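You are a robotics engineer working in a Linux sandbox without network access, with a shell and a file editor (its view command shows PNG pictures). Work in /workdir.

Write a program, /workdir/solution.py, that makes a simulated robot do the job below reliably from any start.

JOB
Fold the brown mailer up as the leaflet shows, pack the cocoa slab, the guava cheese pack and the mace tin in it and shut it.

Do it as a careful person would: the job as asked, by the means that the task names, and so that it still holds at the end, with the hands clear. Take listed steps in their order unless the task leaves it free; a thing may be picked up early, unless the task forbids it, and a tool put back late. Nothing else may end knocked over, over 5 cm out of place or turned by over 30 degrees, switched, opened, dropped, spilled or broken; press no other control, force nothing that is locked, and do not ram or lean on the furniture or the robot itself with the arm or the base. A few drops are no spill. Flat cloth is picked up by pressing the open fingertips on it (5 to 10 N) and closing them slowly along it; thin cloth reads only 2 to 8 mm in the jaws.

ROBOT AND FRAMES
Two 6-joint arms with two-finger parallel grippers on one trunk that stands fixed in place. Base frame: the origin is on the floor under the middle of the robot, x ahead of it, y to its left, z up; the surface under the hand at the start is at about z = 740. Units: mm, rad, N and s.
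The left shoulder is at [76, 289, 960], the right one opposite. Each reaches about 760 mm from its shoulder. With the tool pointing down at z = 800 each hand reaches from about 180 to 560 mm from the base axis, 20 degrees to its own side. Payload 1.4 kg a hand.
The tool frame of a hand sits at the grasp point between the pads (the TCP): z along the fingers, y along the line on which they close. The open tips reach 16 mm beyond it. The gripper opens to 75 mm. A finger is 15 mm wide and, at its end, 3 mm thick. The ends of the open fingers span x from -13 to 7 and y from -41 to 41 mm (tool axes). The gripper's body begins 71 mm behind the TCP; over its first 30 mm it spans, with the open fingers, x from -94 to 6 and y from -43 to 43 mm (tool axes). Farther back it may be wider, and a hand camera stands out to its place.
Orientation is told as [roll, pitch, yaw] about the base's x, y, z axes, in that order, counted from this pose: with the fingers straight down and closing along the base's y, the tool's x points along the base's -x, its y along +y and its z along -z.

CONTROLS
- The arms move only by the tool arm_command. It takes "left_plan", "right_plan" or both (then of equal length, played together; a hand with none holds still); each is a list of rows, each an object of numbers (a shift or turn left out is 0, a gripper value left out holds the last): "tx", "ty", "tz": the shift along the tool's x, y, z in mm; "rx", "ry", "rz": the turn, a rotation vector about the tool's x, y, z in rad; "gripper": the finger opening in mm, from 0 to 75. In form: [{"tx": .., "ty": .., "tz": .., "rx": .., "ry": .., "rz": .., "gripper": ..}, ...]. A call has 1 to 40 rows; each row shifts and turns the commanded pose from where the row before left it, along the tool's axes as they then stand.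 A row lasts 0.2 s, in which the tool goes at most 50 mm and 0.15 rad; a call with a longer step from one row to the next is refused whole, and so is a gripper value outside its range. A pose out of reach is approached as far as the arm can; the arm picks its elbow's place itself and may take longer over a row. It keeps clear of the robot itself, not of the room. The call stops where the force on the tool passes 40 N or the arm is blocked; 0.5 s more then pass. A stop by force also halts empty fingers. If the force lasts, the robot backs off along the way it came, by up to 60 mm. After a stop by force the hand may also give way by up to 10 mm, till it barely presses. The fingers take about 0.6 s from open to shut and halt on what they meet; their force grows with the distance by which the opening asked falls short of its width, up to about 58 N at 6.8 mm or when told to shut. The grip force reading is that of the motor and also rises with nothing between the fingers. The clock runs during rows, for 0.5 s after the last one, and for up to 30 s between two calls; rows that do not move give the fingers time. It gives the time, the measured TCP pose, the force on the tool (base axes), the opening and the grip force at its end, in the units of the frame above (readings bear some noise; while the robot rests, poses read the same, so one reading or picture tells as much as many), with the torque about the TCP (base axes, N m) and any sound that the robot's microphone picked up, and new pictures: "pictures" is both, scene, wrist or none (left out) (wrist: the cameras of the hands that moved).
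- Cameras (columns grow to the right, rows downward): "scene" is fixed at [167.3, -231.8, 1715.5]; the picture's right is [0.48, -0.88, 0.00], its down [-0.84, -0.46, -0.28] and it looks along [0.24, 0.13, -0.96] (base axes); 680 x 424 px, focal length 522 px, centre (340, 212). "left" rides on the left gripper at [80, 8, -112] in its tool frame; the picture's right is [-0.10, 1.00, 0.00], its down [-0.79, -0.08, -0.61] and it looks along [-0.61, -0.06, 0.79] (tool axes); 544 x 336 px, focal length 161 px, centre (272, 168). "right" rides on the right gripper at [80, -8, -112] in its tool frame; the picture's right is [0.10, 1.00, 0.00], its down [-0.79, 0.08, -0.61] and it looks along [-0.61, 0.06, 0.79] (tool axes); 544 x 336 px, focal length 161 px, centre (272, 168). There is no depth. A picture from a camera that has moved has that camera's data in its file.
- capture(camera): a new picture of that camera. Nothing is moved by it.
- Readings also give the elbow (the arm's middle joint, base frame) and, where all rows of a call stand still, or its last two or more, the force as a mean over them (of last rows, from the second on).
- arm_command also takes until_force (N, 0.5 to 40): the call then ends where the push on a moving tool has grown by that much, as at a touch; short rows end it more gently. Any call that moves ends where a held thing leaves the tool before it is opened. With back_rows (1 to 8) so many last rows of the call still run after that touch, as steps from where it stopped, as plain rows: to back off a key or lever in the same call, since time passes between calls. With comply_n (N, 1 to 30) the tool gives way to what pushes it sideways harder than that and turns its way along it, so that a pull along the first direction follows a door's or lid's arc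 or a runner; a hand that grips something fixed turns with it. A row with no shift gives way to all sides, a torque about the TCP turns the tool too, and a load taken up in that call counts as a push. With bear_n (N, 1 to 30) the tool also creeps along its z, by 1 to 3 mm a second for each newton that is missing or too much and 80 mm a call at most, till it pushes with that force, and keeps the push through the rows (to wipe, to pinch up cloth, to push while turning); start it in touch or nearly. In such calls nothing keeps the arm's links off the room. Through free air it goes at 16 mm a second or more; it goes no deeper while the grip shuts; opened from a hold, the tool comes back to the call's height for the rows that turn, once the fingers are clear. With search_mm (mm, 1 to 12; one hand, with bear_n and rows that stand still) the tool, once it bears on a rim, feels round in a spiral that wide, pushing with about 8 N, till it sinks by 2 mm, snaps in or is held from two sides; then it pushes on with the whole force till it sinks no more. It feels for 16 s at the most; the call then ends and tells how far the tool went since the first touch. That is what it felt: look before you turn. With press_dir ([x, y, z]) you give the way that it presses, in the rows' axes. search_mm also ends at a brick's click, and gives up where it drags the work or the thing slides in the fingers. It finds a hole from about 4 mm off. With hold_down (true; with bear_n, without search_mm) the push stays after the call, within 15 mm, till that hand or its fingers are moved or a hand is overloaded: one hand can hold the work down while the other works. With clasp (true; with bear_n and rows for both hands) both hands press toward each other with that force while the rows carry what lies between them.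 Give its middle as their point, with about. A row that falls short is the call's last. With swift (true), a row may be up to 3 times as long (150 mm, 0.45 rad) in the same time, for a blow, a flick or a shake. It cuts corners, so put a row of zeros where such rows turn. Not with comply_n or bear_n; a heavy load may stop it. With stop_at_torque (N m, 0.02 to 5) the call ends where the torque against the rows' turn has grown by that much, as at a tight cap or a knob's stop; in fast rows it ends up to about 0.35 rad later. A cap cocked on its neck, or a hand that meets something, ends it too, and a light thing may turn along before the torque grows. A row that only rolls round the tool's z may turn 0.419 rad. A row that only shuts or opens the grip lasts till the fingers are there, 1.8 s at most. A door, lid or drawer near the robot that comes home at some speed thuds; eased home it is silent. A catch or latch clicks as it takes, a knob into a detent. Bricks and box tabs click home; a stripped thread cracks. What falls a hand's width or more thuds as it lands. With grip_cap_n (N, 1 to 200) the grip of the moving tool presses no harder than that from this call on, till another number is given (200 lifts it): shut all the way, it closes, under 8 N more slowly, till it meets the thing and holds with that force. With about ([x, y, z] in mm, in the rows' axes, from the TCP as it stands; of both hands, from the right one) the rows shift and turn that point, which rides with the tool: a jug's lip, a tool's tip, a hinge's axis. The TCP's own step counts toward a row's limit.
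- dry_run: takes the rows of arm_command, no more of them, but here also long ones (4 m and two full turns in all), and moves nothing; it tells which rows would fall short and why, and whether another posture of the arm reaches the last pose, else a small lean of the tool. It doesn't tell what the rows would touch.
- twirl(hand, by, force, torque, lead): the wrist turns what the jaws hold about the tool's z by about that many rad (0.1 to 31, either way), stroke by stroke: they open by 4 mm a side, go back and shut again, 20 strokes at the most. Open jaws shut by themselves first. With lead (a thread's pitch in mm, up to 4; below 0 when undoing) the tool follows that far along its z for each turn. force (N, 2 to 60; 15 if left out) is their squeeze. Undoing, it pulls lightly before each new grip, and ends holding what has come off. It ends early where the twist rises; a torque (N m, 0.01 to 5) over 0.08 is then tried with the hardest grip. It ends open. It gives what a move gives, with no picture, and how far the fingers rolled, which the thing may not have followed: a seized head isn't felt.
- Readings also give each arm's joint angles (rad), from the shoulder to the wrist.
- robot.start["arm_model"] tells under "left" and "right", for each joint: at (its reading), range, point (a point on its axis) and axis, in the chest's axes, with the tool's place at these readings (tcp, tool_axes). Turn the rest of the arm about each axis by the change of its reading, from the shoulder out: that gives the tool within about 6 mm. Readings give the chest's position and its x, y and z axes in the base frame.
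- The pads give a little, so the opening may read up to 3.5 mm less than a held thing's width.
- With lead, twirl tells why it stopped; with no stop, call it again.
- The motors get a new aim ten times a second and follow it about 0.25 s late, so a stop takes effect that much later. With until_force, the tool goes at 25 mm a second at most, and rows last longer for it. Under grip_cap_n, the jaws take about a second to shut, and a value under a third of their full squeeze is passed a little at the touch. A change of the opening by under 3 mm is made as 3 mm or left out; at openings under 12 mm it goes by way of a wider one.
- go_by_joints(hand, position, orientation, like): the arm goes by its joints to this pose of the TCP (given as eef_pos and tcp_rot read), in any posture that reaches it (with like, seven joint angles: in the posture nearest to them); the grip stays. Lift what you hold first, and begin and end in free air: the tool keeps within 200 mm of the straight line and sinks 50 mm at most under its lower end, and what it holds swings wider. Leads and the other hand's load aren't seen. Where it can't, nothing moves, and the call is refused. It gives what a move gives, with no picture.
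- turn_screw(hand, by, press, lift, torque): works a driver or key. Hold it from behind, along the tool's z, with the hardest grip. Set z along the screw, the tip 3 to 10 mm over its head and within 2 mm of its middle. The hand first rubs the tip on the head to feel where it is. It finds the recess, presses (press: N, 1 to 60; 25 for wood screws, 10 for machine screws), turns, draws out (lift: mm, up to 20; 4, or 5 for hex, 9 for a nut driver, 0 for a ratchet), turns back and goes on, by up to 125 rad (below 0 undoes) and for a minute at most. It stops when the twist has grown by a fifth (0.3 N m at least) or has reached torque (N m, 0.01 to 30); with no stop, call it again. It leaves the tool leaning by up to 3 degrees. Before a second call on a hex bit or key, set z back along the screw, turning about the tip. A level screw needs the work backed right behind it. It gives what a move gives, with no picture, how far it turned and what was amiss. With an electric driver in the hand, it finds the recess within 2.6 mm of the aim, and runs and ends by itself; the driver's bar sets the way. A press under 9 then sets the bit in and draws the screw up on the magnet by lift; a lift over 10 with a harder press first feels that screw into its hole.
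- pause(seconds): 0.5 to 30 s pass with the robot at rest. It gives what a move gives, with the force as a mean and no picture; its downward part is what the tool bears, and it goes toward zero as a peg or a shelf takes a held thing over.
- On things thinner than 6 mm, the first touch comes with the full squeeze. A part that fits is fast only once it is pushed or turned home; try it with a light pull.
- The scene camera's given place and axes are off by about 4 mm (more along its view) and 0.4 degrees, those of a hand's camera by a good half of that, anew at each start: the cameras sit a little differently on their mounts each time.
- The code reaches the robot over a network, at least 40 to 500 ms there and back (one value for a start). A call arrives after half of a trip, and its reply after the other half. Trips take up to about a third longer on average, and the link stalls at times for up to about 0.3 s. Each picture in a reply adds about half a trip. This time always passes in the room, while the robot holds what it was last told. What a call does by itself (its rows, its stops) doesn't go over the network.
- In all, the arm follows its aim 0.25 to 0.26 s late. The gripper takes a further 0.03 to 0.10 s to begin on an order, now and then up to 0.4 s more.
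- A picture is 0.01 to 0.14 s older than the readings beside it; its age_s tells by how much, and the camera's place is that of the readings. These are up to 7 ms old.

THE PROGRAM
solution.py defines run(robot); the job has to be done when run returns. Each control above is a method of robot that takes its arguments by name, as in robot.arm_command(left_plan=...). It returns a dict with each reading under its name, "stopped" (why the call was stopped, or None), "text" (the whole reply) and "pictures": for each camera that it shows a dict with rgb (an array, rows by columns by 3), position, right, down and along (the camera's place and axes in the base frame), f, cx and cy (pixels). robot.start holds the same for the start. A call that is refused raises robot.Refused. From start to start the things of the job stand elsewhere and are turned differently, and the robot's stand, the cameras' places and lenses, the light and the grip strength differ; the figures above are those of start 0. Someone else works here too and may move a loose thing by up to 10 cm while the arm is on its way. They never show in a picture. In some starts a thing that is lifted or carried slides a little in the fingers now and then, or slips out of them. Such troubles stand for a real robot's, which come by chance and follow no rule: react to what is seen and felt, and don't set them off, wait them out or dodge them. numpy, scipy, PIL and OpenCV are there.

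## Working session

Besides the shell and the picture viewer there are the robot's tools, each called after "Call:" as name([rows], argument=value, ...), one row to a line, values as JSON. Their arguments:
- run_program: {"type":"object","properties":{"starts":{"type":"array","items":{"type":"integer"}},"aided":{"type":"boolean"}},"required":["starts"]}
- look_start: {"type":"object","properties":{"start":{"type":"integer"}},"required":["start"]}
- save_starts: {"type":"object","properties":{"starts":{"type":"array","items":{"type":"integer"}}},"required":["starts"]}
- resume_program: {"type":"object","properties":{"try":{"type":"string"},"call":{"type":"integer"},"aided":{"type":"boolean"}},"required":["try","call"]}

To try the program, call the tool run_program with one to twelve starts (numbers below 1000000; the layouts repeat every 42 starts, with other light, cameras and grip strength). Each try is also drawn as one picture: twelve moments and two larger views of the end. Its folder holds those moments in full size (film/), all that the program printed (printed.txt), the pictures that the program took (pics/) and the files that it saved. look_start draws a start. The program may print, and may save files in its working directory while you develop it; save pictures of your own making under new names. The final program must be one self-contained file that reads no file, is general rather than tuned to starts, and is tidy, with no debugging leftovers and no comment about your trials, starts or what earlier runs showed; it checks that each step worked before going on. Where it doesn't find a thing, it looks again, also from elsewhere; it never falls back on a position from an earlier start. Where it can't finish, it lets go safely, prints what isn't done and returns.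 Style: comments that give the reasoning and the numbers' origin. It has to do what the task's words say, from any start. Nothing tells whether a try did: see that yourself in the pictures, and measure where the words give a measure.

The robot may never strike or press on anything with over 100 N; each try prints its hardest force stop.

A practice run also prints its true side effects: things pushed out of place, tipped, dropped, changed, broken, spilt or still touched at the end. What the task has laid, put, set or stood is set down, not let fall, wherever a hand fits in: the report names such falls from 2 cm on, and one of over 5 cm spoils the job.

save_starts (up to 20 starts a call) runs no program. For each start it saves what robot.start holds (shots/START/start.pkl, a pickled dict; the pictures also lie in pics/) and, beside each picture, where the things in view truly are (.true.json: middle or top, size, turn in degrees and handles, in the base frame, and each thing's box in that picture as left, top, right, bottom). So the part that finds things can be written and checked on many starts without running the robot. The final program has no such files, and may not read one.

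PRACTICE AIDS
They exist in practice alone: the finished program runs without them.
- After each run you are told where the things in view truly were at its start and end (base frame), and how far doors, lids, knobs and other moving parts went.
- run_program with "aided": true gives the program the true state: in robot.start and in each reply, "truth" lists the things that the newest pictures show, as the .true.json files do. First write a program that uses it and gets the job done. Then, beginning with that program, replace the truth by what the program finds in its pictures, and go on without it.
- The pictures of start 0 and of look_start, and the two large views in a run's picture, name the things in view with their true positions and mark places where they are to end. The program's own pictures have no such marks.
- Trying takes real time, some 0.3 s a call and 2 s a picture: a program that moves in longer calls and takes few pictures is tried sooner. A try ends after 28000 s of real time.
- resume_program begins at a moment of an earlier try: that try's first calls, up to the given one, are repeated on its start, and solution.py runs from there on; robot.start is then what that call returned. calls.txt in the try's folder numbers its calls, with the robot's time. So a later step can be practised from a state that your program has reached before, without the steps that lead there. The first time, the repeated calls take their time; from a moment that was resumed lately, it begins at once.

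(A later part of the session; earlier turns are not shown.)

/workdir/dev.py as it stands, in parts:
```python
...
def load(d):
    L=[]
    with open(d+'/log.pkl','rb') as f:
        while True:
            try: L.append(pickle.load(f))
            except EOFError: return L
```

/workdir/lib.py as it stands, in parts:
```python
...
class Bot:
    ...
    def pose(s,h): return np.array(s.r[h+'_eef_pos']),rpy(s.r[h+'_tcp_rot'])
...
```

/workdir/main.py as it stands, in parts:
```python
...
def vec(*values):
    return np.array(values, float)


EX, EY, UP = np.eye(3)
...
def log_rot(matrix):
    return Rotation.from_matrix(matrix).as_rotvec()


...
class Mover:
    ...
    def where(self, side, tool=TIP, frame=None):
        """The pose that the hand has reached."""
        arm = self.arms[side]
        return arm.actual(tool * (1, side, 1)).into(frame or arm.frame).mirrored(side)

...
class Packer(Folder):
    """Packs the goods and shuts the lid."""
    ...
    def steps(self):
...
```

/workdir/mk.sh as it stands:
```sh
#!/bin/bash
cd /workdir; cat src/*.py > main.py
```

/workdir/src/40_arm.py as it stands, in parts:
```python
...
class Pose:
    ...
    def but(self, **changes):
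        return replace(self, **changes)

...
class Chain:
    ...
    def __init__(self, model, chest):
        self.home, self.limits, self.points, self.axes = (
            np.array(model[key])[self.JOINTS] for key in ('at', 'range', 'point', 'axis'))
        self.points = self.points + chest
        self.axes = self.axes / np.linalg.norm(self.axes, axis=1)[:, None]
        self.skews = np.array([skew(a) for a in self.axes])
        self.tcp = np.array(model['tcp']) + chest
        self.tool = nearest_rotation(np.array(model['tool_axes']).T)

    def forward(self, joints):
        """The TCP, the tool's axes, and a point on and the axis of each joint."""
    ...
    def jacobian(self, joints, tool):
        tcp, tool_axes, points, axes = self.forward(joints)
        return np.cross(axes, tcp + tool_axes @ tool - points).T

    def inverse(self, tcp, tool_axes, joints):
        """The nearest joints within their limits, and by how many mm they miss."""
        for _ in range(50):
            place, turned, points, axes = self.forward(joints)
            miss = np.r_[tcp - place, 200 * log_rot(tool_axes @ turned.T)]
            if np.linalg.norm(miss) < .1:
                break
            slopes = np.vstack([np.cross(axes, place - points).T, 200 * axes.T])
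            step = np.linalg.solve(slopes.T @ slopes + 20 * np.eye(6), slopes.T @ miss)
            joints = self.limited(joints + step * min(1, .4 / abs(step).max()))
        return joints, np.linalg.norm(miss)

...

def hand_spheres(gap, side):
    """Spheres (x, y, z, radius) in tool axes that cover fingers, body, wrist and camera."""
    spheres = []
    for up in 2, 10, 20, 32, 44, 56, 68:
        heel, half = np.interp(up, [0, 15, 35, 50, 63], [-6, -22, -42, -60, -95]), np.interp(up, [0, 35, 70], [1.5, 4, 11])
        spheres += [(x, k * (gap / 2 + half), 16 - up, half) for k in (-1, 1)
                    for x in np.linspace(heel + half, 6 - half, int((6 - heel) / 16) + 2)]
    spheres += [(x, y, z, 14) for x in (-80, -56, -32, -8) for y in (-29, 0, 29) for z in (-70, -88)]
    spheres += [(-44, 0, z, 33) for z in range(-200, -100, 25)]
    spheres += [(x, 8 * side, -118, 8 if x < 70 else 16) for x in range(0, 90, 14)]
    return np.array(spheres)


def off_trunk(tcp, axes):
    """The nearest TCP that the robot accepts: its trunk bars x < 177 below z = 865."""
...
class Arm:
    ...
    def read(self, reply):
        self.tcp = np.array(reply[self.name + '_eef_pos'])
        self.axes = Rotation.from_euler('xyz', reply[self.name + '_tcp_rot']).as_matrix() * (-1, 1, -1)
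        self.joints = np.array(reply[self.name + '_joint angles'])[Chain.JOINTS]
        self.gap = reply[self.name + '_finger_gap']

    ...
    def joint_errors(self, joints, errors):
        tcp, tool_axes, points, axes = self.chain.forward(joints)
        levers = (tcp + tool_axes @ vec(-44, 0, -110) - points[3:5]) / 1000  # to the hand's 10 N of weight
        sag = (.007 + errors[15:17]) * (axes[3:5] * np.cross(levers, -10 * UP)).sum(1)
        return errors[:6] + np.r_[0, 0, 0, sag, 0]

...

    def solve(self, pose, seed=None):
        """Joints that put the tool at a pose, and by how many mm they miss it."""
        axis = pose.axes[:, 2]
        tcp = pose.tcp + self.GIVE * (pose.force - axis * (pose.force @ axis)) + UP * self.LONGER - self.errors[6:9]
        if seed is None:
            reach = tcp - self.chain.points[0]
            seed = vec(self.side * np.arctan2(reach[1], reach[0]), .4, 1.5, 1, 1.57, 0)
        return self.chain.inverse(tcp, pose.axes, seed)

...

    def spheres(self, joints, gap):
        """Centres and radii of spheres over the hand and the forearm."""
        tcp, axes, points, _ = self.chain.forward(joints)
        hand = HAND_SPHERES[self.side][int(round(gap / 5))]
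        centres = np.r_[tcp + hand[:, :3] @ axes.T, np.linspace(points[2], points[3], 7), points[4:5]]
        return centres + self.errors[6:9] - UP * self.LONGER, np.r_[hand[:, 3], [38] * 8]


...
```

```bash
cd /workdir && cat src/35_table.py src/70_table.py
```

```text
# ---------------------------------------------------------------- seeing the table and the goods

MAP_CELL = 6.0
MAP_POINTS = np.stack(np.meshgrid(np.arange(-60, 860, MAP_CELL), np.arange(-720, 720, MAP_CELL), [TABLE],
                                  indexing='ij'), -1)[:, :, 0]


def on_map(layer, points):
    cell = np.rint((points[..., :2] - MAP_POINTS[0, 0, :2]) / MAP_CELL).astype(int)
    cell = np.clip(cell, 0, np.array(layer.shape) - 1)
    return layer[cell[..., 0], cell[..., 1]]


def from_above(views, layer):
    """The mean of a layer of several views on a map of the table, and how well each cell is seen."""
    total = weight = 0
    for view in views:
        pixels = view.camera.project(MAP_POINTS)
        seen = sample(view.known, pixels) * (300 / np.linalg.norm(MAP_POINTS - view.camera.place, axis=-1)) ** 3
        total, weight = total + seen * sample(layer(view).astype('f4'), pixels), weight + seen
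    return (total / (weight + .01)).astype('f4'), weight


def find_blank(views):
    """The flat blank anywhere within reach and at any turn: card inside it, none around it."""
    card, _ = from_above(views, lambda view: (2 * view.card - 1) * (view.red < .25))
    offsets = np.stack(np.meshgrid(*[np.arange(-52, 53) * MAP_CELL] * 2, indexing='ij'), -1)
    x, y = MAP_POINTS[..., 0], MAP_POINTS[..., 1]
    best = -np.inf, None
    for yaw in range(-180, 180, 4):
        cell = np.clip(offsets @ turn(UP, yaw)[:2, :2] + MAP_ORIGIN, 0, 511).astype(int)
        inside = (PANEL_MAP[cell[..., 1], cell[..., 0]] >= 0).astype('f4')
        around = cv2.dilate(inside, np.ones((13, 13))) - inside
        score = cv2.filter2D(card, -1, (inside / inside.sum() - around / around.sum()) / 2, borderType=cv2.BORDER_CONSTANT)
        score[(x < 130) | (x > 640) | (abs(y) > 450)] = -1
        k = np.unravel_index(score.argmax(), score.shape)
        if score[k] > best[0]:
            best = score[k], BENCH.at(x[k], y[k], yaw)
    return best


def find_leaflet(views, blank, goods):
    """A map of the distance from the leaflet: brown drawings on paper that is less green than
    the table.  Glare is less green too, but it is bright."""
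    red, blue, light = (from_above(views, attrgetter(layer))[0] for layer in ('red', 'blue', 'light'))
    found = (red > .05) | ((red + blue > .025) & (red > -.025) & (light < .05))
    found &= (MAP_POINTS[..., 0] > 540) & (abs(MAP_POINTS[..., 1]) < 420)
    found[found] = card_distance(blank.frames(), MAP_POINTS[found]) > 14
    for good in goods:
        found &= np.linalg.norm(MAP_POINTS - good.origin, axis=-1) > 75
    found = cv2.morphologyEx(found.astype('u1'), cv2.MORPH_OPEN, np.ones((4, 4)))
    return np.minimum(cv2.distanceTransform(1 - found, cv2.DIST_L2, 5), 200) * MAP_CELL - 10


# Length and width, measured from pictures; the largest goes in first.
GOODS = {'cocoa slab': (85, 45), 'guava cheese pack': (70, 42), 'mace tin': (62, 44)}
THICK = 16
COMPASS = np.array([(cos(a), sin(a)) for a in range(0, 360, 15)]).T


def coloured_patches(view, name):
    """Outlines of the patches with this good's colour.  Slab and pack are much redder than
    card, and of them only the pink pack is bluer than the table; the tin is much less blue."""
    mask = view.blue < -.35 if name == 'mace tin' else view.red > .27
    mask = cv2.morphologyEx((mask & (view.known > 0)).astype('u1'), cv2.MORPH_CLOSE, np.ones((3, 3)))
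    count, labels, boxes, _ = cv2.connectedComponentsWithStats(mask)
    for k in range(1, count):
        if boxes[k, 4] > 30:
            patch = labels == k
            red, blue = np.median(view.red[patch]), np.median(view.blue[patch])
            if name == ('mace tin' if red < .3 and blue < -.35 else 'guava cheese pack' if blue > .125 else 'cocoa slab'):
                yield np.argwhere(patch)[:, ::-1]


def find_good(view, name, base=TABLE):
    """The misfit in mm and the frame of the box, standing at height base, whose outline is
    most like that of a patch of its colour.  Outlines are compared by their extent in 24 directions."""
    camera, (length, width) = view.camera, GOODS[name]
    corners = np.array([(u * length / 2, v * width / 2, z) for u in (-1, 1) for v in (-1, 1) for z in (0, THICK)])
    best = np.inf, None
    for patch in coloured_patches(view, name):
        x, y, _ = middle = camera.on_plane(patch.mean(0), base + THICK / 2)
        if not (120 < x < 780 and abs(y) < 680):
            continue
        extent = (patch @ COMPASS).max(0) + .5

        def misses(place):
            pixels = camera.project(corners @ turn(UP, place[2]).T + (*place[:2], base))
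            return np.r_[(pixels @ COMPASS).max(0) + place[3] - extent, 2 * place[3]]

        for yaw in 0, 60, 120:
            fit = least_squares(misses, (x, y, yaw, 0), max_nfev=12)
            # Half a pixel is added so that a far, small patch cannot fit by chance.
            misfit = (np.sqrt(np.mean(fit.fun ** 2)) + .5) * np.linalg.norm(middle - camera.place) / camera.focal
            if misfit < best[0]:
                best = misfit, Mailer(vec(*fit.x[:2], base), turn(UP, fit.x[2]))
    return best


# ---------------------------------------------------------------- clearing the table and laying the blank out

def ahead(u, v, z, lean):
    return Pose(vec(u, v, z), attitude(vec(0, sin(lean), -cos(lean)), -EY), 0)


# Two rounds of views that cover the table within reach; the second is used if the first fails.
SURVEYS = [[ahead(130, 330, 250, 10), Pose(vec(250, 330, 250), aimed(88, 0, 0), 0),
            Pose(vec(430, 330, 230), aimed(88, 0, 0), 0), ahead(340, 400, 230, 20)],
           [ahead(420, 300, 250, 0), Pose(vec(400, 440, 200), aimed(80, 0, 30), 0),
            Pose(vec(230, 420, 250), aimed(80, 0, -30), 0), ahead(200, 280, 250, -10)]]


def take(tilt, lift=0):
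    """The jaws across a good, in its frame, with the camera over its near end."""
    return Pose(vec(-3, 0, 4 + lift), attitude(vec(-sin(tilt), 0, -cos(tilt)), EX), 70)


def touch(pose, force):
    """Land lightly first: a force that built up in the air would shift the landing."""
    return [pose.shifted(0, 0, 6), pose.pressing(1), pose.pressing(1), pose.pressing(force)]


def apart(a, b):
    return np.linalg.norm((a - b)[..., :2], axis=-1)


class Clearer(Watcher):
    """Finds everything, moves the goods out of the way and drags the blank to where both
    hands can work on it."""
    PACKING_TILT = 25  # the fingers' slanted backs then clear the box's side wall

    def __init__(self, robot):
        super().__init__(robot)
        self.goods = {}
        self.lead_side = -1    # the hand that raises the back wall; the lid is turned its way
        self.work = None       # where the blank is folded
        self.turntable = None  # where it is turned

    def survey(self, poses):
        shots = []
        for pose in poses:
            for side in sorted(HAND, key=lambda s: s * self.arms[s].tcp[1]):
                self.travel(side, pose, BENCH)
            shots += [(side, self.snap(side)) for side in HAND]
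        return shots

    def note_goods(self, views, names):
        """Note where these goods are; False if one is missing."""
        found = {name: min((find_good(view, name) for view in views), key=itemgetter(0)) for name in names}
        self.goods.update({name: place for name, (misfit, place) in found.items() if misfit < 12})
        return all(misfit < 12 for misfit, _ in found.values())

    def take_stock(self):
        shots = []
        for poses in SURVEYS:
            shots += self.survey(poses)
            views = [self.view(*shot) for shot in shots]
            score, blank = find_blank(views)
            if score < .45:
                continue
            self.believe(1, blank)
            self.note_goods(views, GOODS)
            self.board = find_leaflet(views, blank, self.goods.values())
            if min([self.calibrate(side) for side in HAND]) < 2:
                continue
            # With the arms' errors known, the same pictures give a much truer map.
            views = [self.view(*shot) for shot in shots]
            if self.note_goods(views, GOODS):
                self.board = find_leaflet(views, find_blank(views)[1], self.goods.values())
                return self.choose_places()
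        raise Failed('the blank and the three goods were not all found')

    def choose_places(self):
        """As far from the trunk as the leaflet allows, for the hands need room on that side.
        Turning the lid 20 degrees aside gains room for the hand that goes behind it."""
        def room(side, x):
            blank = self.mailer.at(x, -20 * side, -90 - 20 * side)
            corners = [(-55, 275), (55, 275), (-128, 190), (90, 325), (170, 320)]
            return on_map(self.board, np.array([vec(u * side, v, 0) for u, v in corners]) @ blank.axes.T + blank.origin).min()

        options = [(min(room(side, x), 15), x, -side) for side in HAND for x in range(325, 376, 5)]
        _, x, other = max(options)
        self.lead_side = side = -other
        self.work = self.mailer.at(x, -20 * side, -90 - 20 * side)
        spots = [vec(x, y, TABLE) for x in range(420, 329, -10) for y in (10, 40, -20)]
        self.turntable = max(spots, key=lambda spot: min(on_map(self.board, spot), BLANK_RADIUS + 15))

    # The goods

    def hand_for(self, place):
        return 1 if place.origin[1] < 0 else -1

    def radial(self, side, point):
        """A frame at this point in which the hand comes from its shoulder."""
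        x, y, _ = (self.arms[side].chain.points[0] - point) * side
        return BENCH.at(*point[:2], np.arctan2(y, x) / DEG)

    def grip_for(self, place, tilts):
        """A tilt, and the good's frame either way round, with which the hand can take it."""
        side = self.hand_for(place)
        frames = [place.at(*place.origin[:2], place.yaw + flip) for flip in (0, 180)]
        frames.sort(key=lambda frame: abs(wrap(frame.yaw - self.radial(side, place.origin).yaw)))
        return next(((tilt, frame) for tilt in tilts for frame in frames
                     if all(self.reaches(side, take(tilt, lift), frame) for lift in (0, 60))), None)

    def sight(self, name):
        """Look at a good from close by, and again if it is not where it was."""
        for poses in [None] + SURVEYS:
            if poses and not self.note_goods([self.view(*shot) for shot in self.survey(poses)], [name]):
                continue
            side = self.hand_for(self.goods[name])
            if apart(self.arms[-side].tcp, self.goods[name].origin) < 330:
                self.aside(-side)
            # Glare on its top may hide it from one of these directions, not from all.
            for axes, distance in [(aimed(65, 0, 0), 110), (aimed(45, 0, 0), 170), (aimed(88, 0, 60), 120),
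                                   (aimed(88, 0, -60), 120), (aimed(45, 0, 80), 200), (aimed(65, 0, 0), 150)]:
                pose, frame = facing(UP * 8, axes, distance).but(gap=70), self.radial(side, self.goods[name].origin)
                if self.reaches(side, pose, frame):
                    self.travel(side, pose, frame)
                    misfit, place = find_good(self.view(side, self.snap(side)), name)
                    if misfit < 8:
                        moved, self.goods[name] = apart(place.origin, self.goods[name].origin), place
                        if misfit < 3.5 and moved < 40:
                            return place
        raise Failed(f'the {name} is not to be seen')

    def has(self, side, name):
        return self.arms[side].holding and abs(self.arms[side].gap - GOODS[name][1]) < 7

    def pick(self, name, tilt, frame, lift):
        """Take a good, gently enough for soft food, and lift it."""
        side = self.hand_for(frame)
        self.travel(side, take(tilt, 60), frame)
        misfit, place = find_good(self.view(side, self.snap(side)), name)
        if misfit < 3.5:
            self.goods[name] = place
            if apart(place.origin, frame.origin) > 12:
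                return False
            frame = frame.at(*place.origin[:2], frame.yaw + wrap(2 * (place.yaw - frame.yaw)) / 2)
        self.move(side, [take(tilt, 30), take(tilt), take(tilt)], 80, frame)
        self.move(side, [take(tilt).but(gap=0)] * 8, frame=frame, grip_cap_n=7)
        self.arms[side].holding = True
        if not self.has(side, name):
            self.let_go(side)
            return False
        self.move(side, [take(tilt, lift).but(gap=None)], frame=frame)
        return True

    def put(self, side, name, pose, frame, lift):
        """Set the good down from above; False if it is no longer in the jaws."""
        arm, pose = self.arms[side], pose.but(gap=None)
        self.move(side, [pose] * 2, 60, frame)
        held = self.has(side, name)
        arm.holding = False
        self.move(side, [pose.but(gap=GOODS[name][1] + 9)] * 3 + [pose.shifted(0, 0, lift)], frame=frame)
        return held

    def in_the_way(self, point):
        """Whether the blank, on its way to the work place, or a hand at work would come there."""
        start = self.mailer
        way = [replace(start, origin=start.origin + (self.turntable - start.middle) * part) for part in np.linspace(0, 1, 8)]
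        if any(start.angles.values()):
            way = [start]
        return (min(apart(point, self.turntable), apart(point, self.work.middle)) < BLANK_RADIUS + 80
                or min(card_distance(blank.frames(), point[None])[0] for blank in way) < 65)

    def free_spot(self, name, side, tilt):
        """A frame out of the way, where that hand can set the good down and take it for packing."""
        others = [place.origin for other, place in self.goods.items() if other != name]
        spots = [vec(x, -side * u, TABLE) for x in range(360, 541, 20) for u in range(300, 521 if side > 0 else 411, 20)]
        for spot in sorted(spots, key=lambda spot: apart(spot, vec(360, -side * 370, 0))):
            frame = self.radial(side, spot)
            if (all(apart(spot, other) > 105 for other in others) and not self.in_the_way(spot)
                    and all(self.reaches(side, take(t, 60), frame) for t in (tilt, self.PACKING_TILT))):
                return frame
        return None

    def slide_good(self, name):
        """Slide a good that the jaws cannot take toward the hand's best reach, under a fingertip."""
        place = self.goods[name]
        side = self.hand_for(place)
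        way = vec(400, -side * 330, TABLE) - place.origin
        frames = [self.radial(side, place.origin + unit(way) * length) for length in (0, 110)]
        for axes in aimed(65, 0, 0), aimed(45, 0, 0), aimed(88, 0, 90), aimed(88, 0, -90), aimed(35, 0, 0):
            pose = Pose(vec(0, 0, THICK), axes, 0)
            if all(self.reaches(side, pose.shifted(0, 0, lift), frame) for frame in frames for lift in (0, 30)):
                self.travel(side, pose.shifted(0, 0, 30), frames[0])
                self.move(side, touch(pose, 3), 60, frames[0])
                self.move(side, [pose.pressing(3), pose, pose.shifted(0, 0, 40)], 60, frames[1])
                self.goods[name] = replace(place, origin=frames[1].origin)
                return
        raise Failed(f'the {name} is out of reach')

    def set_aside(self, name):
        """One try at moving a good to a free spot."""
        place = self.sight(name)
        side, grip = self.hand_for(place), self.grip_for(place, (self.PACKING_TILT, 10, 40, -12))
        if not grip:
            return self.slide_good(name)
        spot = self.free_spot(name, side, grip[0])
        if not spot:
            raise Failed(f'there is no room for the {name}')
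        # Carried just over the other goods, it has no way to fall.
        if self.pick(name, *grip, 22):
            self.move(side, [take(grip[0], 22).but(gap=None)], 120, spot)
            if self.put(side, name, take(grip[0], 1), spot, 60):
                self.goods[name] = spot

    def clear_table(self):
        for name in sorted(GOODS, key=lambda name: -abs(self.goods[name].origin[1])):
            self.persist(f'the {name} stays in the way', partial(self.set_aside, name),
                         lambda: not self.in_the_way(self.goods[name].origin)
                         and self.grip_for(self.goods[name], [self.PACKING_TILT]), 6)

    # The blank

    def find_flat(self):
        """Look at the blank after it has been moved; the picture also improves the arm's model."""
        self.forget_place()
        side = self.hand_for(self.mailer)
        if not self.learn(side, self.snap(side)):
            self.look(side)

    def drag(self):
        """One stroke toward the work place: first to the turntable, there round by up to 50
        degrees.  Two fingertips draw the blank along, or one where the other cannot reach."""
        blank, twist = self.mailer, wrap(self.work.yaw - self.mailer.yaw)
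        last = abs(twist) < 25
        goal = self.work.middle if last else self.turntable
        twist = np.clip(twist, -50, 50) if apart(blank.middle, goal) < 60 else 0
        frames = [BENCH.at(*(blank.middle + (goal - blank.middle) * part)[:2], -90 + twist * (part - .5))
                  for part in np.linspace(0, 1, 5)]
        tips = {}
        for side in HAND:
            # The widest spread at which the fingertip is well inside the card.
            for u in range(110, 50, -5):
                tips[side] = Pose(vec(u, 0, CARD), attitude(vec(-.3, 0, -1), vec(1, -.5, 0)), 0)
                around = self.placed(side, tips[side], frames[0]).point + 14 * np.c_[COMPASS.T, np.zeros(24)]
                if card_distance(blank.frames(), around).max() < 2:
                    break
        if not all(self.reaches(side, tips[side].shifted(0, 0, 50), frames[0]) for side in HAND):
            side = self.hand_for(blank)
            tips = {side: tips[side].but(point=vec(0, 0, CARD))}
            self.aside(-side)
        for side in sorted(tips, key=lambda s: apart(self.arms[s].tcp, blank.middle)):
            self.travel(side, tips[side].shifted(0, 0, 50), frames[0])
        self.find_flat()
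        if apart(self.mailer.middle, blank.middle) > 12:
            return

        def go(frame, poses, speed=60):
            self.play({side: [self.placed(side, pose, frame) for pose in poses(side)] for side in tips}, speed)

        force, lead = 7 / len(tips), dict.fromkeys(tips, np.zeros(3))
        go(frames[0], lambda side: touch(tips[side], force))
        self.play({side: [self.placed(side, tips[side].pressing(force), f) for f in frames[1:]] for side in tips}, 60)
        for _ in range(2):  # the soft arms lag by a centimetre or two
            for side in tips:
                lead[side] = lead[side] + (tips[side].point - self.where(side, frame=frames[-1]).point) * (1, 1, 0)
            go(frames[-1], lambda side: [tips[side].pressing(force).shifted(*lead[side])])
        go(frames[-1], lambda side: [tips[side], tips[side].shifted(0, 0, 90)], 100)
        axes = turn(UP, twist) @ blank.axes
        self.believe(1, Mailer(goal - axes[:, 1] * 45, axes))
        self.find_flat()

    def lay_out(self):
        self.persist('the blank could not be dragged into place', self.drag,
                     lambda: apart(self.mailer.origin, self.work.origin) < 10 and abs(wrap(self.mailer.yaw - self.work.yaw)) < 4, 14)
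        for side in HAND:
            self.calibrate(side)
```

```bash
cd /workdir && ls runs | tail -5; sed -n 1,400p runs/074_start34/dev.txt | awk '$1>=114 || /^@1[1-9]/ || /^@2/' | cut -c1-230 | head -90
```

```text
073_start9
074_start11
074_start20
074_start33
074_start34
@0 0s STEP finding the things
@46 78s STEP clearing the table
@46 78s try 1: the cocoa slab stays in the way
@56 98s try 1: the mace tin stays in the way
@66 114s STEP laying the blank out
@66 114s try 1: the blank could not be dragged into place
@75 129s try 2: the blank could not be dragged into place
@114 195s STEP the front wall
@114 195s try 1: the front wall would not stand
  117 see r prise_front/approach/look ok 1 0.94/90 [-14   0   0] 
  119 see r prise_front/look ok 1 0.95/85 [-14   0   0] 
  121 206s prise_front at=(381,24,742,-70,0) r[ 34 -53   1]g65.0
  122 209s prise_front at=(377,23,742,-70,0) r[ 34 -44  -2]g23.8
  123 212s prise_front at=(389,26,742,-70,0) r[ 36 -49  40]g74.6
  125 see r prise_front/measure_front/look ok 1 0.94/94 [-14  -2   0] F:1/0
@125 216s try 2: the front wall would not stand
  128 see r prise_front/approach/look ok 1 0.93/91 [-13   0   0] 
  130 see r prise_front/look ok 1 0.93/85 [-14   0   0] 
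  132 226s prise_front at=(387,26,742,-70,0) r[ 34 -53   1]g64.0
  133 228s prise_front F=13 r[ 36 -55   1]g62.2
  134 229s prise_front F=25 r[ 36 -55   1]g62.1
  135 230s prise_front F=9 at=(395,32,742,-70,0) CLIP stopp the force on the tool passed its limit at 47 N (the readings are from  STOP stopped in row 2 (right hand): the force on the tool passed its limit at 47 N (t r[ 37 -53   5
  136 233s let_go at=(405,40,742,-68,0) r[-15  52  13]g74.9
@137 235s try 3: the front wall would not stand
  139 238s approach/look/travel  CLIP right row 6 (row 6: the arm can't take that pose from this posture; short by CLIP stopp the force on the tool passed its limit at 50 N (the readings are from  STOP stopped in row 6 (right hand
@141 242s try 4: the front wall would not stand
  145 see r prise_front/approach/look ok 1 0.89/76 [-13  -1   0] F:1/8
  147 see r prise_front/approach/look ok 1 0.91/81 [-12  -4  -1] 
  149 see r prise_front/look ok 1 0.93/79 [-12  -2  -1] 
  151 252s prise_front at=(401,38,742,-68,0) r[ 35 -55   1]g61.1
  152 253s prise_front F=21 r[ 36 -59   1]g61.1
  153 254s prise_front F=34 r[ 36 -57   1]g61.0
  154 255s prise_front F=13 at=(411,44,742,-69,0) CLIP stopp the force on the tool passed its limit at 52 N (the readings are from  STOP stopped in row 2 (right hand): the force on the tool passed its limit at 52 N (t r[ 34 -50   
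  155 257s let_go F=10 at=(415,51,742,-64,0) r[-11  38  63]g75.0
@156 260s try 5: the front wall would not stand
  158 263s approach/look/travel  CLIP stopp the force on the tool passed its limit at 52 N (the readings are from  STOP stopped in row 7 (right hand): the force on the tool passed its limit at 52 N (t r[ 2 37 -1]g75.0
@160 267s try 6: the front wall would not stand
  162 270s approach/look/travel  CLIP right row 7 (row 7: the arm can't take that pose from this posture; short by CLIP stopp the force on the tool passed its limit at 47 N (the readings are from  STOP stopped in row 7 (right hand
@164 275s try 7: the front wall would not stand
  166 278s approach/look/travel  CLIP stopp the force on the tool passed its limit at 117 N (the readings are from STOP stopped in row 3 (right hand): the force on the tool passed its limit at 117 N ( r[-9 41  6]g75.0
@168 282s try 8: the front wall would not stand
  171 see r prise_front/approach/look ok 1 0.97/92 [-15  -2  -1] 
  173 see r prise_front/approach/look ok 1 0.98/82 [-12  -2  -1] 
  175 see r prise_front/look ok 1 0.95/76 [-12  -2  -1] 
  177 291s prise_front at=(412,50,742,-65,0) r[ 31 -53   0]g62.2
  178 292s prise_front F=23 r[ 33 -56   0]g61.8
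  179 293s prise_front F=36 r[ 34 -55   0]g61.1
  180 294s prise_front F=11 at=(419,52,742,-65,0) CLIP stopp the force on the tool passed its limit at 44 N (the readings are from  STOP stopped in row 2 (right hand): the force on the tool passed its limit at 44 N (t r[ 35 -56   
  181 297s let_go at=(428,58,742,-64,0) r[ 17 -23  77]g74.6
@182 299s try 9: the front wall would not stand
  184 304s look/travel/settle  CLIP left  row 1 (row 1: the arm would meet the other arm; short by 9.0 mm and 0. l[35 30 70]g0.0
  185 see l pin/approach/look ok 1 0.94/102 [-12  -3  -1] 
  188 see l pin/approach/look ok 1 0.94/99 [-11  -2  -1] 
  192 see r push_front/approach/look ok 1 0.95/78 [-12  -2  -1] 
  194 320s push_front/sweep F=145 fe+=-21 fe-=-21 r[25 -4 33]g74.7
  195 345s push_front/wait F=153 fe+=-52 fe-=-52
  196 348s push_front/sweep F=92 fe+=-28 fe-=-28 r[ 25 -61  52]g74.6
  202 see r push_front/measure_front/look ok 1 0.93/89 [-13  -2  -1] F:88/91
@202 360s STEP the back wall
@202 360s try 1: the back wall would not stand
  205 see r pinch/approach/look ok 1 0.92/103 [-13   0  -1] 
  208 372s lift_back/pinch F=90 r[ 46 -52  43]g2.9
  210 see l lift_back/approach/look ok 1 0.95/74 [-11   2   0] 
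  211 376s lift_back o+=6 t+=3 i+=2 at=(428,56,771,-64,13) r[ 58 -54  61]g2.9
  213 380s lift_back F=97 o+=1 t+=1 at=(432,56,748,-65,7) r[ 48 -50  43]g2.9 l[ 38 220  16]g0.0
  214 383s lift_back/unpinch F=91 r[ 90 -55  97]g39.8
  215 385s approach/look/travel at=(433,54,747,-66,6) r[ 25 -17  86]g0.0
  216 see r pin/approach/look BAD 2 0.26/30 [-21  21  -1] F:85/91
  218 see r pin/approach/look BAD 2 0.52/71 [-10  -3  -1] F:83/91
  220 see r pin/approach/look BAD 2 0.58/81 [-12   0   0] 
  222 see r pin/approach/look BAD 2 0.48/62 [-1  6  3] F:85/91 fe-:-23/-28
lambda>
    lambda: self.push_back(side) if self.angle('back') > 28 else self.lift_back(side),
                                                                 ~~~~~~~~~~~~~~^^^^^^
  File "/workdir/main.py", line 1596, in lift_back
    self.pin(-side, PIN_FOR_BACK, 22, 80)
    ~~~~~~~~^^^^^^^^^^^^^^^^^^^^^^^^^^^^^
  File "/workdir/main.py", line 1503, in pin
    self.approach(side, pose.shifted(0, 0, high))
    ~~~~~~~~~~~~~^^^^^^^^^^^^^^^^^^^^^^^^^^^^^^^^
  File "/workdir/main.py", line 1090, in approach
    self.look(side, pose)
    ~~~~~~~~~^^^^^^^^^^^^
  File "/workdir/main.py", line 1085, in look
    raise Failed('the mailer is not to be seen')
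main.Failed: the mailer is not to be seen
FINAL {'F': 91, 'B': 1, 'lid': 0, 'flap': 0, 'fe+': -28, 'be+': 1, 'o+': 1, 't+': 1, 'i+': 1, 'w+': 1, 'fe-': -28, 'be-': 0, 'o-': 0, 't-': 0, 'i-': 0, 'w-': 0, 'at': (432, 53, 747, -67, 6), 'cocoa': (367, 356, 748, 11, 0), 'guava
```

```bash
cd /workdir && sed -n 132,140p runs/074_start34/calls.txt | cut -c1-900; python3 -c "
import dev
L=dev.load('runs/074_start34')
for r in L:
    if 132<=r['n']<=138: print(r['n'], r['call'], r.get('text','')[:900].replace('\n',' | '),'\n')
"
```

```text
132 226.3 s arm_command
133 227.9 s arm_command
134 228.9 s arm_command
135 230.1 s arm_command
136 232.6 s arm_command
137 234.8 s arm_command
138 236.0 s arm_command
139 237.7 s arm_command
140 239.9 s arm_command
132 arm_command time_s: 226.3 | left_eef_pos: [290.5, 248.8, 895.7] | left_tcp_rot: [-0.244, -0.281, -0.367] | left_force: [-0.2, -0.3, 0.2] | left_mean force: [-0.86, -0.48, -0.48] | left_torque: [0.04, -0.03, 0.0] | left_finger_gap: 0.0 | left_gripper_force: 38.1 | left_joint angles: [0.052, -0.106, 0.0, 2.269, 0.787, 1.251, -0.316] | left_elbow: [51.8, 300.1, 1223.0] | right_eef_pos: [312.3, -17.8, 756.3] | right_tcp_rot: [-0.063, -0.064, 1.955] | right_force: [-0.4, 1.4, 13.3] | right_mean force: [-0.9, -0.39, 13.91] | right_torque: [0.06, -0.36, 0.02] | right_finger_gap: 64.0 | right_gripper_force: 8.5 | right_joint angles: [0.93, 0.689, 0.0, 1.834, 0.529, 1.55, -1.021] | right_elbow: [172.1, -148.8, 1164.0] | right joints allow a turn about the tool's z of: [3.142, -1.047] | chest position: [-0.0, -0.0, 959.9] | chest axes: [[1.0, 0.0, 0.0002], [0.0, 1.0, 0.0], [-0.0002, 0.0, 1.0]] 

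133 arm_command time_s: 227.9 | left_eef_pos: [290.5, 248.8, 895.7] | left_tcp_rot: [-0.244, -0.281, -0.365] | left_force: [-0.6, -0.1, 0.2] | left_torque: [0.0, 0.04, 0.01] | left_finger_gap: 0.0 | left_gripper_force: 38.5 | left_joint angles: [0.052, -0.106, 0.0, 2.269, 0.787, 1.251, -0.316] | left_elbow: [51.8, 300.1, 1223.0] | right_eef_pos: [318.6, -18.2, 761.1] | right_tcp_rot: [0.161, -0.052, 1.948] | right_force: [-1.5, 0.8, 13.0] | right_torque: [0.11, -0.46, -0.07] | right_finger_gap: 62.2 | right_gripper_force: 8.5 | right_joint angles: [0.876, 0.845, 0.0, 1.529, 0.885, 1.45, -1.082] | right_elbow: [199.0, -133.0, 1135.0] | right joints allow a turn about the tool's z of: [3.316, -0.873] | chest position: [-0.0, -0.0, 959.9] | chest axes: [[1.0, 0.0, 0.0002], [0.0, 1.0, 0.0], [-0.0002, 0.0, 1.0]] 

134 arm_command time_s: 228.9 | left_eef_pos: [290.5, 248.8, 895.7] | left_tcp_rot: [-0.244, -0.281, -0.365] | left_force: [-1.2, -0.2, -0.3] | left_torque: [-0.01, 0.01, -0.03] | left_finger_gap: 0.0 | left_gripper_force: 37.9 | left_joint angles: [0.052, -0.106, 0.0, 2.269, 0.787, 1.251, -0.316] | left_elbow: [51.8, 300.1, 1223.0] | right_eef_pos: [324.2, -17.7, 764.2] | right_tcp_rot: [0.37, -0.054, 1.943] | right_force: [-4.9, -4.2, 14.3] | right_torque: [0.24, -0.44, 0.2] | right_finger_gap: 62.1 | right_gripper_force: 7.3 | right_joint angles: [0.833, 1.044, 0.0, 1.18, 1.232, 1.365, -1.154] | right_elbow: [227.0, -116.9, 1093.0] | right joints allow a turn about the tool's z of: [3.316, -0.873] | chest position: [-0.1, -0.0, 959.9] | chest axes: [[1.0, 0.0, 0.0002], [0.0, 1.0, 0.0], [-0.0002, 0.0, 1.0]] 

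135 arm_command time_s: 230.1 | left_eef_pos: [290.5, 248.6, 895.8] | left_tcp_rot: [-0.244, -0.281, -0.366] | left_force: [0.4, 0.4, 0.8] | left_torque: [0.0, 0.01, 0.02] | left_finger_gap: 0.0 | left_gripper_force: 37.8 | left_joint angles: [0.054, -0.106, 0.0, 2.269, 0.787, 1.251, -0.316] | left_elbow: [51.9, 299.9, 1222.0] | right_eef_pos: [328.2, -17.3, 769.8] | right_tcp_rot: [0.494, -0.044, 1.925] | right_force: [-5.7, -4.9, 1.6] | right_torque: [0.04, -0.09, -0.01] | right_finger_gap: 57.1 | right_gripper_force: 0.1 | right_joint angles: [0.81, 1.197, 0.0, 0.899, 1.48, 1.325, -1.182] | right_elbow: [243.0, -107.1, 1056.1] | right joints allow a turn about the tool's z of: [0.349, -0.698] | chest position: [0.1, -0.0, 959.9] | chest axes: [[1.0, 0.0, 0.0], [0.0, 1.0, 0.0], [0.0, 0.0, 1.0]] | stops so far: 1, the hardest at 47 N | stopped in row 2 (right hand): the force on the tool passed its limit at 47 N (the readings are from after th 

136 arm_command time_s: 232.6 | left_eef_pos: [290.5, 248.6, 895.8] | left_tcp_rot: [-0.244, -0.281, -0.366] | left_force: [0.2, -0.4, 0.2] | left_torque: [0.02, 0.01, -0.01] | left_finger_gap: 0.0 | left_gripper_force: 38.8 | left_joint angles: [0.054, -0.106, 0.0, 2.269, 0.787, 1.251, -0.316] | left_elbow: [51.9, 299.9, 1222.0] | right_eef_pos: [432.0, 71.9, 770.6] | right_tcp_rot: [0.047, -0.234, 2.002] | right_force: [2.9, 2.6, 1.4] | right_torque: [-0.05, -0.03, -0.06] | right_finger_gap: 74.9 | right_gripper_force: 0.1 | right_joint angles: [0.787, 1.389, 0.0, 0.389, 1.326, 1.335, -1.215] | right_elbow: [256.9, -102.1, 1008.1] | right joints allow a turn about the tool's z of: [0.0, -0.698] | chest position: [0.1, -0.0, 959.9] | chest axes: [[1.0, 0.0, 0.0001], [0.0, 1.0, 0.0], [-0.0001, 0.0, 1.0]] | stops so far: 1, the hardest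 at 47 N 

137 arm_command time_s: 234.8 | left_eef_pos: [282.0, 268.3, 970.1] | left_tcp_rot: [-0.242, -0.272, -0.368] | left_force: [-1.8, 0.9, -1.9] | left_torque: [0.03, -0.06, -0.04] | left_finger_gap: 25.0 | left_gripper_force: 0.0 | left_joint angles: [-0.026, -0.183, 0.0, 2.032, 1.136, 1.243, -0.401] | left_elbow: [32.0, 299.0, 1219.9] | right_eef_pos: [431.7, 71.5, 769.7] | right_tcp_rot: [0.049, -0.234, 2.0] | right_force: [0.3, 0.5, 2.2] | right_torque: [0.02, -0.1, -0.05] | right_finger_gap: 74.9 | right_gripper_force: 0.1 | right_joint angles: [0.787, 1.389, 0.0, 0.391, 1.325, 1.335, -1.215] | right_elbow: [256.9, -102.1, 1008.1] | left joints allow a turn about the tool's z of: [1.745, -2.618] | chest position: [-0.0, -0.0, 959.9] | chest axes: [[1.0, 0.0, 0.0001], [0.0, 1.0, 0.0], [-0.0001, 0.0, 1.0]] | stops so far: 1, the hardest at 47 N 

138 arm_command time_s: 236.0 | left_eef_pos: [292.2, 251.3, 899.6] | left_tcp_rot: [-0.246, -0.29, -0.356] | left_force: [-0.1, 1.2, 1.8] | left_torque: [0.03, 0.0, 0.0] | left_finger_gap: 0.0 | left_gripper_force: 40.7 | left_joint angles: [0.038, -0.113, 0.0, 2.26, 0.796, 1.248, -0.321] | left_elbow: [50.0, 300.0, 1222.0] | right_eef_pos: [431.7, 71.5, 769.7] | right_tcp_rot: [0.049, -0.234, 2.0] | right_force: [0.9, 0.3, 2.4] | right_torque: [-0.03, -0.13, 0.0] | right_finger_gap: 74.9 | right_gripper_force: 0.1 | right_joint angles: [0.787, 1.389, 0.0, 0.391, 1.325, 1.335, -1.215] | right_elbow: [256.9, -102.1, 1008.1] | left joints allow a turn about the tool's z of: [1.745, -2.618] | chest position: [-0.0, -0.0, 959.9] | chest axes: [[1.0, 0.0, 0.0001], [0.0, 1.0, 0.0], [-0.0001, 0.0, 1.0]] | stops so far: 1, the hardest at 47 N 
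```

```bash
cd /workdir && python3 -c "
import dev
L=dev.load('runs/074_start34')
for r in L:
    if r['n'] in(135,136,139,154,155,166,180,181): print(r['n'], {k:v for k,v in r.items() if ' hand' in k or k=='stopped'}, r['right_eef_pos'],r['right_tcp_rot'],'\n')
"
cat > tmp/replay.py <<'E'
# replay a logged run offline from a checkpoint: tmp/replay.py RUN ck upto  -> prints rows
import sys,pickle; sys.path.insert(0,'/workdir')
import numpy as np, dev, main as M
run,ck,upto=sys.argv[1],int(sys.argv[2]),int(sys.argv[3]); show=int(sys.argv[4])
L={r['n']:r for r in dev.load(run)}
c=pickle.load(open(f'{run}/ck{ck}.pkl','rb'))
class R:
    n=ck; Refused=RuntimeError; start=pickle.load(open('/workdir/shots/34/start.pkl','rb'))
    def __getattr__(s,name):
        def f(**kw):
            s.n+=1
            if s.n>upto: raise SystemExit
            if s.n>=show:
                print(s.n,name,{k:v for k,v in kw.items() if 'plan' not in k})
                for k in kw:
                    if 'plan' in k:
                        for r in kw[k]: print('   ',k[0],np.array(list(r.values())).round(2).tolist())
                        a=p.arms[1 if k[0]=='r' else -1]; print('  cmd',a.command[0],'read',L[s.n][a.name+'_eef_pos'], 'seed',a.seed.round(2).tolist())
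            assert L[s.n]['call']==name,(s.n,name,L[s.n]['call'])
            return L[s.n]
        return f
p=M.Packer(R()); p.__dict__.update(c['d'])
p.steps()[p.step][1]()
E
python3 tmp/replay.py runs/074_start34 125 136 133
```

```text
135 {'stopped': 'stopped in row 2 (right hand): the force on the tool passed its limit at 47 N (the readings are from after the stop); the commanded pose is now the measured one', 'stopped in row 2 (right hand)': 'the force on the tool passed its limit at 47 N (the readings are from after the stop); the commanded pose is now the measured one'} [328.2, -17.3, 769.8] [0.494, -0.044, 1.925] 

136 {'stopped': None} [432.0, 71.9, 770.6] [0.047, -0.234, 2.002] 

139 {'stopped': 'stopped in row 6 (right hand): the force on the tool passed its limit at 50 N (the readings are from after the stop); the commanded pose is now the measured one', 'right hand out of reach, approached as far as the arm can': "row 6 (row 6: the arm can't take that pose from this posture; short by 7.0 mm and 0.017 rad)", 'stopped in row 6 (right hand)': 'the force on the tool passed its limit at 50 N (the readings are from after the stop); the commanded pose is now the measured one'} [419.9, 69.6, 762.7] [0.03, -0.131, 2.014] 

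154 {'stopped': 'stopped in row 2 (right hand): the force on the tool passed its limit at 52 N (the readings are from after the stop); the commanded pose is now the measured one', 'stopped in row 2 (right hand)': 'the force on the tool passed its limit at 52 N (the readings are from after the stop); the commanded pose is now the measured one'} [348.3, -3.9, 771.8] [0.412, -0.054, 1.958] 

155 {'stopped': None} [435.7, 75.0, 821.6] [-0.009, -0.227, 2.026] 

166 {'stopped': 'stopped in row 3 (right hand): the force on the tool passed its limit at 117 N (the readings are from after the stop); the commanded pose is now the measured one', 'stopped in row 3 (right hand)': 'the force on the tool passed its limit at 117 N (the readings are from after the stop); the commanded pose is now the measured one'} [402.9, 63.3, 764.4] [0.021, -0.002, 2.03] 

180 {'stopped': 'stopped in row 2 (right hand): the force on the tool passed its limit at 44 N (the readings are from after the stop); the commanded pose is now the measured one', 'stopped in row 2 (right hand)': 'the force on the tool passed its limit at 44 N (the readings are from after the stop); the commanded pose is now the measured one'} [355.6, -0.1, 768.6] [0.384, -0.049, 2.01] 

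181 {'stopped': None} [402.5, 38.6, 833.5] [0.127, -0.153, 2.037] 

133 arm_command {}
    r [-2.97, -14.16, -3.5, -0.07, -0.01, -0.0]
    r [-2.19, -13.3, -2.41, -0.07, -0.01, -0.0]
  cmd [308.  -23.5 729.1] read [318.6, -18.2, 761.1] seed [0.87, 0.84, 1.54, 0.91, 1.48, -1.05]
134 arm_command {}
    r [-1.76, -11.83, -1.37, -0.07, -0.01, -0.0]
    r [-1.11, -11.61, -0.44, -0.07, -0.01, -0.01]
  cmd [328.4 -12.  725.4] read [324.2, -17.7, 764.2] seed [0.83, 1.04, 1.18, 1.26, 1.4, -1.12]
135 arm_command {}
    r [-0.48, -9.24, 0.24, -0.06, -0.01, -0.01]
    r [-4.72, -24.04, 4.2, -0.0, -0.03, -0.02]
  cmd [352.6   5.2 709.2] read [328.2, -17.3, 769.8] seed [0.8, 1.29, 0.75, 1.52, 1.34, -1.18]
136 arm_command {}
    r [-0.7, -1.89, 0.13, 0.01, -0.0, -0.0, 75.0]
    r [0.0, 0.0, 0.0, -0.0, 0.0, 0.0, 75.0]
    r [-0.0, -0.0, -0.0, 0.0, -0.0, -0.0, 75.0]
    r [-10.04, -20.34, -20.21, 0.09, -0.04, -0.02, 75.0]
    r [-8.41, -17.11, -13.12, 0.07, -0.03, -0.02, 75.0]
    r [-8.43, -18.12, -11.67, 0.07, -0.03, -0.02, 75.0]
    r [-11.62, -29.72, -7.44, 0.11, -0.04, -0.03, 75.0]
    r [-10.99, -30.66, -3.55, 0.11, -0.04, -0.03, 75.0]
    r [14.01, 7.82, 26.75, -0.05, 0.02, 0.01, 75.0]
  cmd [429.   66.  763.7] read [432.0, 71.9, 770.6] seed [0.79, 1.53, 0.13, 1.52, 1.37, -1.17]
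```

```bash
cd /workdir && python3 - <<'E'
import re
s=open('src/40_arm.py').read()
old=s[s.index("    def inverse(self"):s.index("def hand_spheres")]
new='''    def inverse(self, pose, joints, offset):
        """The nearest joints that give a pose, within limits shifted by offset, and by how many
        mm they miss it.  Where a joint is at its stop, the attitude gives way and not the point."""
        low, high = self.limits.T + offset
        for _ in range(50):
            tcp, turned, points, axes = self.forward(joints)
            place = tcp + turned @ pose.tool
            shift, spin = pose.point - place, log_rot(pose.axes @ turned.T)
            miss = np.linalg.norm(np.r_[shift, 200 * spin])
            slopes = np.vstack([np.cross(axes, place - points).T, 40 * axes.T])
            pull = slopes.T @ np.r_[shift, 40 * spin]
            free = np.ones(6, bool)
            for _ in range(2):
                step = np.linalg.solve((slopes * free).T @ (slopes * free) + 20 * np.eye(6), pull * free)
                free &= np.where(step > 0, joints < high, joints > low)
            if abs(step).max() < 1e-4:
                break
            joints = np.clip(joints + step * min(1, .4 / abs(step).max()), low, high)
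        return joints, miss


'''
s=s.replace(old,new)
s=s.replace("""        self.points = self.points + chest
""","""        self.limits = self.limits + np.c_[[.02, .02, .2, .02, .02, .02], [-.02] * 6]  # the elbow stays bent
        self.points = self.points + chest
""")
old=s[s.index("    def solve(self"):s.index("    def spheres(self")]
new='''    def offset(self, pose, joints):
        """True joints less the commanded ones: soft joints push by being aimed beyond."""
        return (self.joint_errors(joints, self.errors)
                - pose.force @ self.chain.jacobian(joints, pose.tool) / self.STIFFNESS)

    def solve(self, pose, seed=None):
        """True joints that put the tool at a pose, and by how many mm they miss it."""
        axis = pose.axes[:, 2]
        point = pose.point + self.GIVE * (pose.force - axis * (pose.force @ axis)) + UP * self.LONGER - self.errors[6:9]
        if seed is None:
            reach = point - self.chain.points[0]
            seed = vec(self.side * np.arctan2(reach[1], reach[0]), .4, 1.5, 1, 1.57, 0)
        return self.chain.inverse(pose.but(point=point), seed, self.offset(pose, seed))

    def command_for(self, pose, joints):
        tcp, axes = self.chain.forward(joints - self.offset(pose, joints))[:2]
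        return off_trunk(tcp, axes), axes

'''
s=s.replace(old,new)
open('src/40_arm.py','w').write(s)
E
./mk.sh; python3 tmp/replay.py runs/074_start34 125 136 135; grep -n "CLIP" runs/074_start33/dev.txt runs/074_start20/dev.txt runs/074_start11/dev.txt | cut -c1-260; cat tmp/dry.py | head -60
```

```text
135 arm_command {}
    r [-0.48, -9.24, 0.24, -0.06, -0.01, -0.01]
    r [-0.03, -8.99, 0.88, -0.06, -0.01, -0.01]
  cmd [343.2  -4.6 717.7] read [328.2, -17.3, 769.8] seed [0.8, 1.29, 0.76, 1.61, 1.34, -1.18]
136 arm_command {}
    r [0.08, 0.1, 0.0, -0.0, 0.0, 0.0, 75.0]
    r [0.0, 0.0, 0.0, 0.0, 0.0, 0.0, 75.0]
    r [0.0, 0.0, 0.0, 0.0, 0.0, 0.0, 75.0]
    r [-0.77, 2.24, -19.52, 0.02, -0.01, -0.0, 75.0]
    r [-0.85, 2.31, -19.85, 0.04, -0.01, -0.0, 75.0]
    r [-1.13, 1.52, -19.9, 0.04, -0.01, -0.01, 75.0]
    r [-1.41, 0.68, -19.9, 0.05, -0.02, -0.01, 75.0]
  cmd [354.9  -7.8 844.2] read [432.0, 71.9, 770.6] seed [0.79, 1.04, 0.86, 1.58, 1.38, -1.15]
runs/074_start33/dev.txt:5:  47 81s set_aside/sight/travel  CLIP right row 7 (row 7: the arm would meet the robot's body; short by 10.0 mm an r[  55 -176  132]g70.0
runs/074_start33/dev.txt:6:  48 82s sight/travel/settle  CLIP right row 1 (row 1: the arm would meet the robot's body; short by 18.0 mm an r[  55 -176  132]g70.0
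runs/074_start20/dev.txt:10:  57 94s set_aside/sight/travel  CLIP left  row 5 (row 5: the arm would meet the robot's body; short by 16.0 mm an l[-156 -183  115]g70.1
runs/074_start20/dev.txt:11:  58 95s sight/travel/settle  CLIP left  row 1 (row 1: the arm would meet the robot's body; short by 19.0 mm an l[-156 -183  115]g70.1
import sys,json,glob,inspect; sys.path.insert(0,'/workdir'); sys.path.insert(0,'/workdir/tmp')
import main; from main import *; from fake import Fake
np.set_printoptions(precision=0,suppress=True,linewidth=200)
class Dry(Packer):
    def play(s,plans,speed,**o):
        who=[f.function for f in inspect.stack()[1:7] if f.function not in('move','travel','look','approach','sweep','persist','follow','<lambda>','go','<module>')][:2]
        for side,P in plans.items():
            a=s.arms[side]; st,seed=a.goal,a.seed; worst=[0,0]
            if 'travel' in [f.function for f in inspect.stack()[1:2]]:
                r=s.room(a,P,max(a.gap,P[-1].gap or 0))
                if r.min()<min(r[0],r[-1],0)-3 or r[-1]<-3: s.note(who,side,f'room {r.min():.0f} ends {r[0]:.0f} {r[-1]:.0f}')
            for p in P:
                for q,seed in s.between(a,st,seed,p,int(np.linalg.norm(log_rot(st.axes.T@p.axes))/.12)+3):
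                    t,ax=a.chain.forward(seed)[:2]; j=seed+q.force@a.chain.jacobian(seed,q.tool)/a.STIFFNESS; t2,ax2=a.chain.forward(j)[:2]
                    last=(a.solve(q,seed)[1],np.linalg.norm(off_trunk(t2,ax2)-t2))
                    if 'travel' not in [f.function for f in inspect.stack()[1:2]]: worst=np.maximum(worst,last)
                st=p
            worst=np.maximum(worst,last)
            if max(worst)>2: s.note(who,side,f'miss,trunk {np.array(worst)} at {p.into(a.frame).point} lim {np.nonzero(a.chain.limited(seed+.01)!=seed+.01)[0]} {np.nonzero(a.chain.limited(seed-.01)!=seed-.01)[0]}')
        super().play(plans,speed,**o)
    def note(s,*a):
        if str(a) not in s.seen: s.seen.add(str(a)); print('   ',*a)
    def see(s,side,r):
        good={'front':12 if s.angle('front')<5 else 90,'back':45 if s.angle('back')<5 else 88}
        if 'lid' in r and 'flap' in r: s.expect({'flap':40} if s.angle('flap')<5 else {'lid':92,'flap':88})
        elif len(r)==1 and (k:=next(iter(r))) in good: s.expect({k:good[k]})
        s.believe(side,s.mailer); return True
    def learn(s,*a): return True
    def snap(s,side): return None
    def view(s,*a): return s
    def has(s,*a): return True
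    def lock(s,side): s.clicks+=0; super().lock(side); return True
    def slide_good(s,n): print('    slide',n,s.goods[n].origin[:2],round(s.goods[n].yaw)); super().slide_good(n)
    def set_aside(s,n): s.k+=1; super().set_aside(n)
main.find_good=lambda s,n:(1,s.goods[n])
def make(n):
    f=Fake(n); p=f.w=Dry(f); p.seen=set(); p.k=0; T={}
    for j in glob.glob(f'/workdir/shots/{n}/pics/*.true.json'): T.update({t['name']:t for t in json.load(open(j))['things']})
    g=lambda t:BENCH.at(*t['centre'][:2],t['yaw']); p.believe(1,g(T['brown mailer'])); p.goods={k:g(T[k]) for k in GOODS if k in T}; p.choose_places(); return p
if __name__=='__main__':
    if sys.argv[1]=='all':
        for n in range(42):
            p=make(n); p.lay=0
            try:
                for name in list(GOODS):
                    if name not in p.goods: p.goods[name]=BENCH.at(500,420,0)
                p.clear_table(); k=p.k; bad=[m for m in GOODS if not p.grip_for(p.goods[m],[25])]
                p.calibrate=lambda s:0; p.lay_out(); print(n,k,bad,end='; ',flush=True)
            except Failed as e: print(n,'FAILED',e)
    else:
        p=make(int(sys.argv[1]))
        if len(sys.argv)>2: p.lead_side=sd=int(sys.argv[3]); p.work=p.mailer.at(float(sys.argv[2]),-20*sd,-90-20*sd)
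        for name,st in p.steps()[1:]: print(name,p.robot.rows*.2); st()
        p.hands_clear()
```

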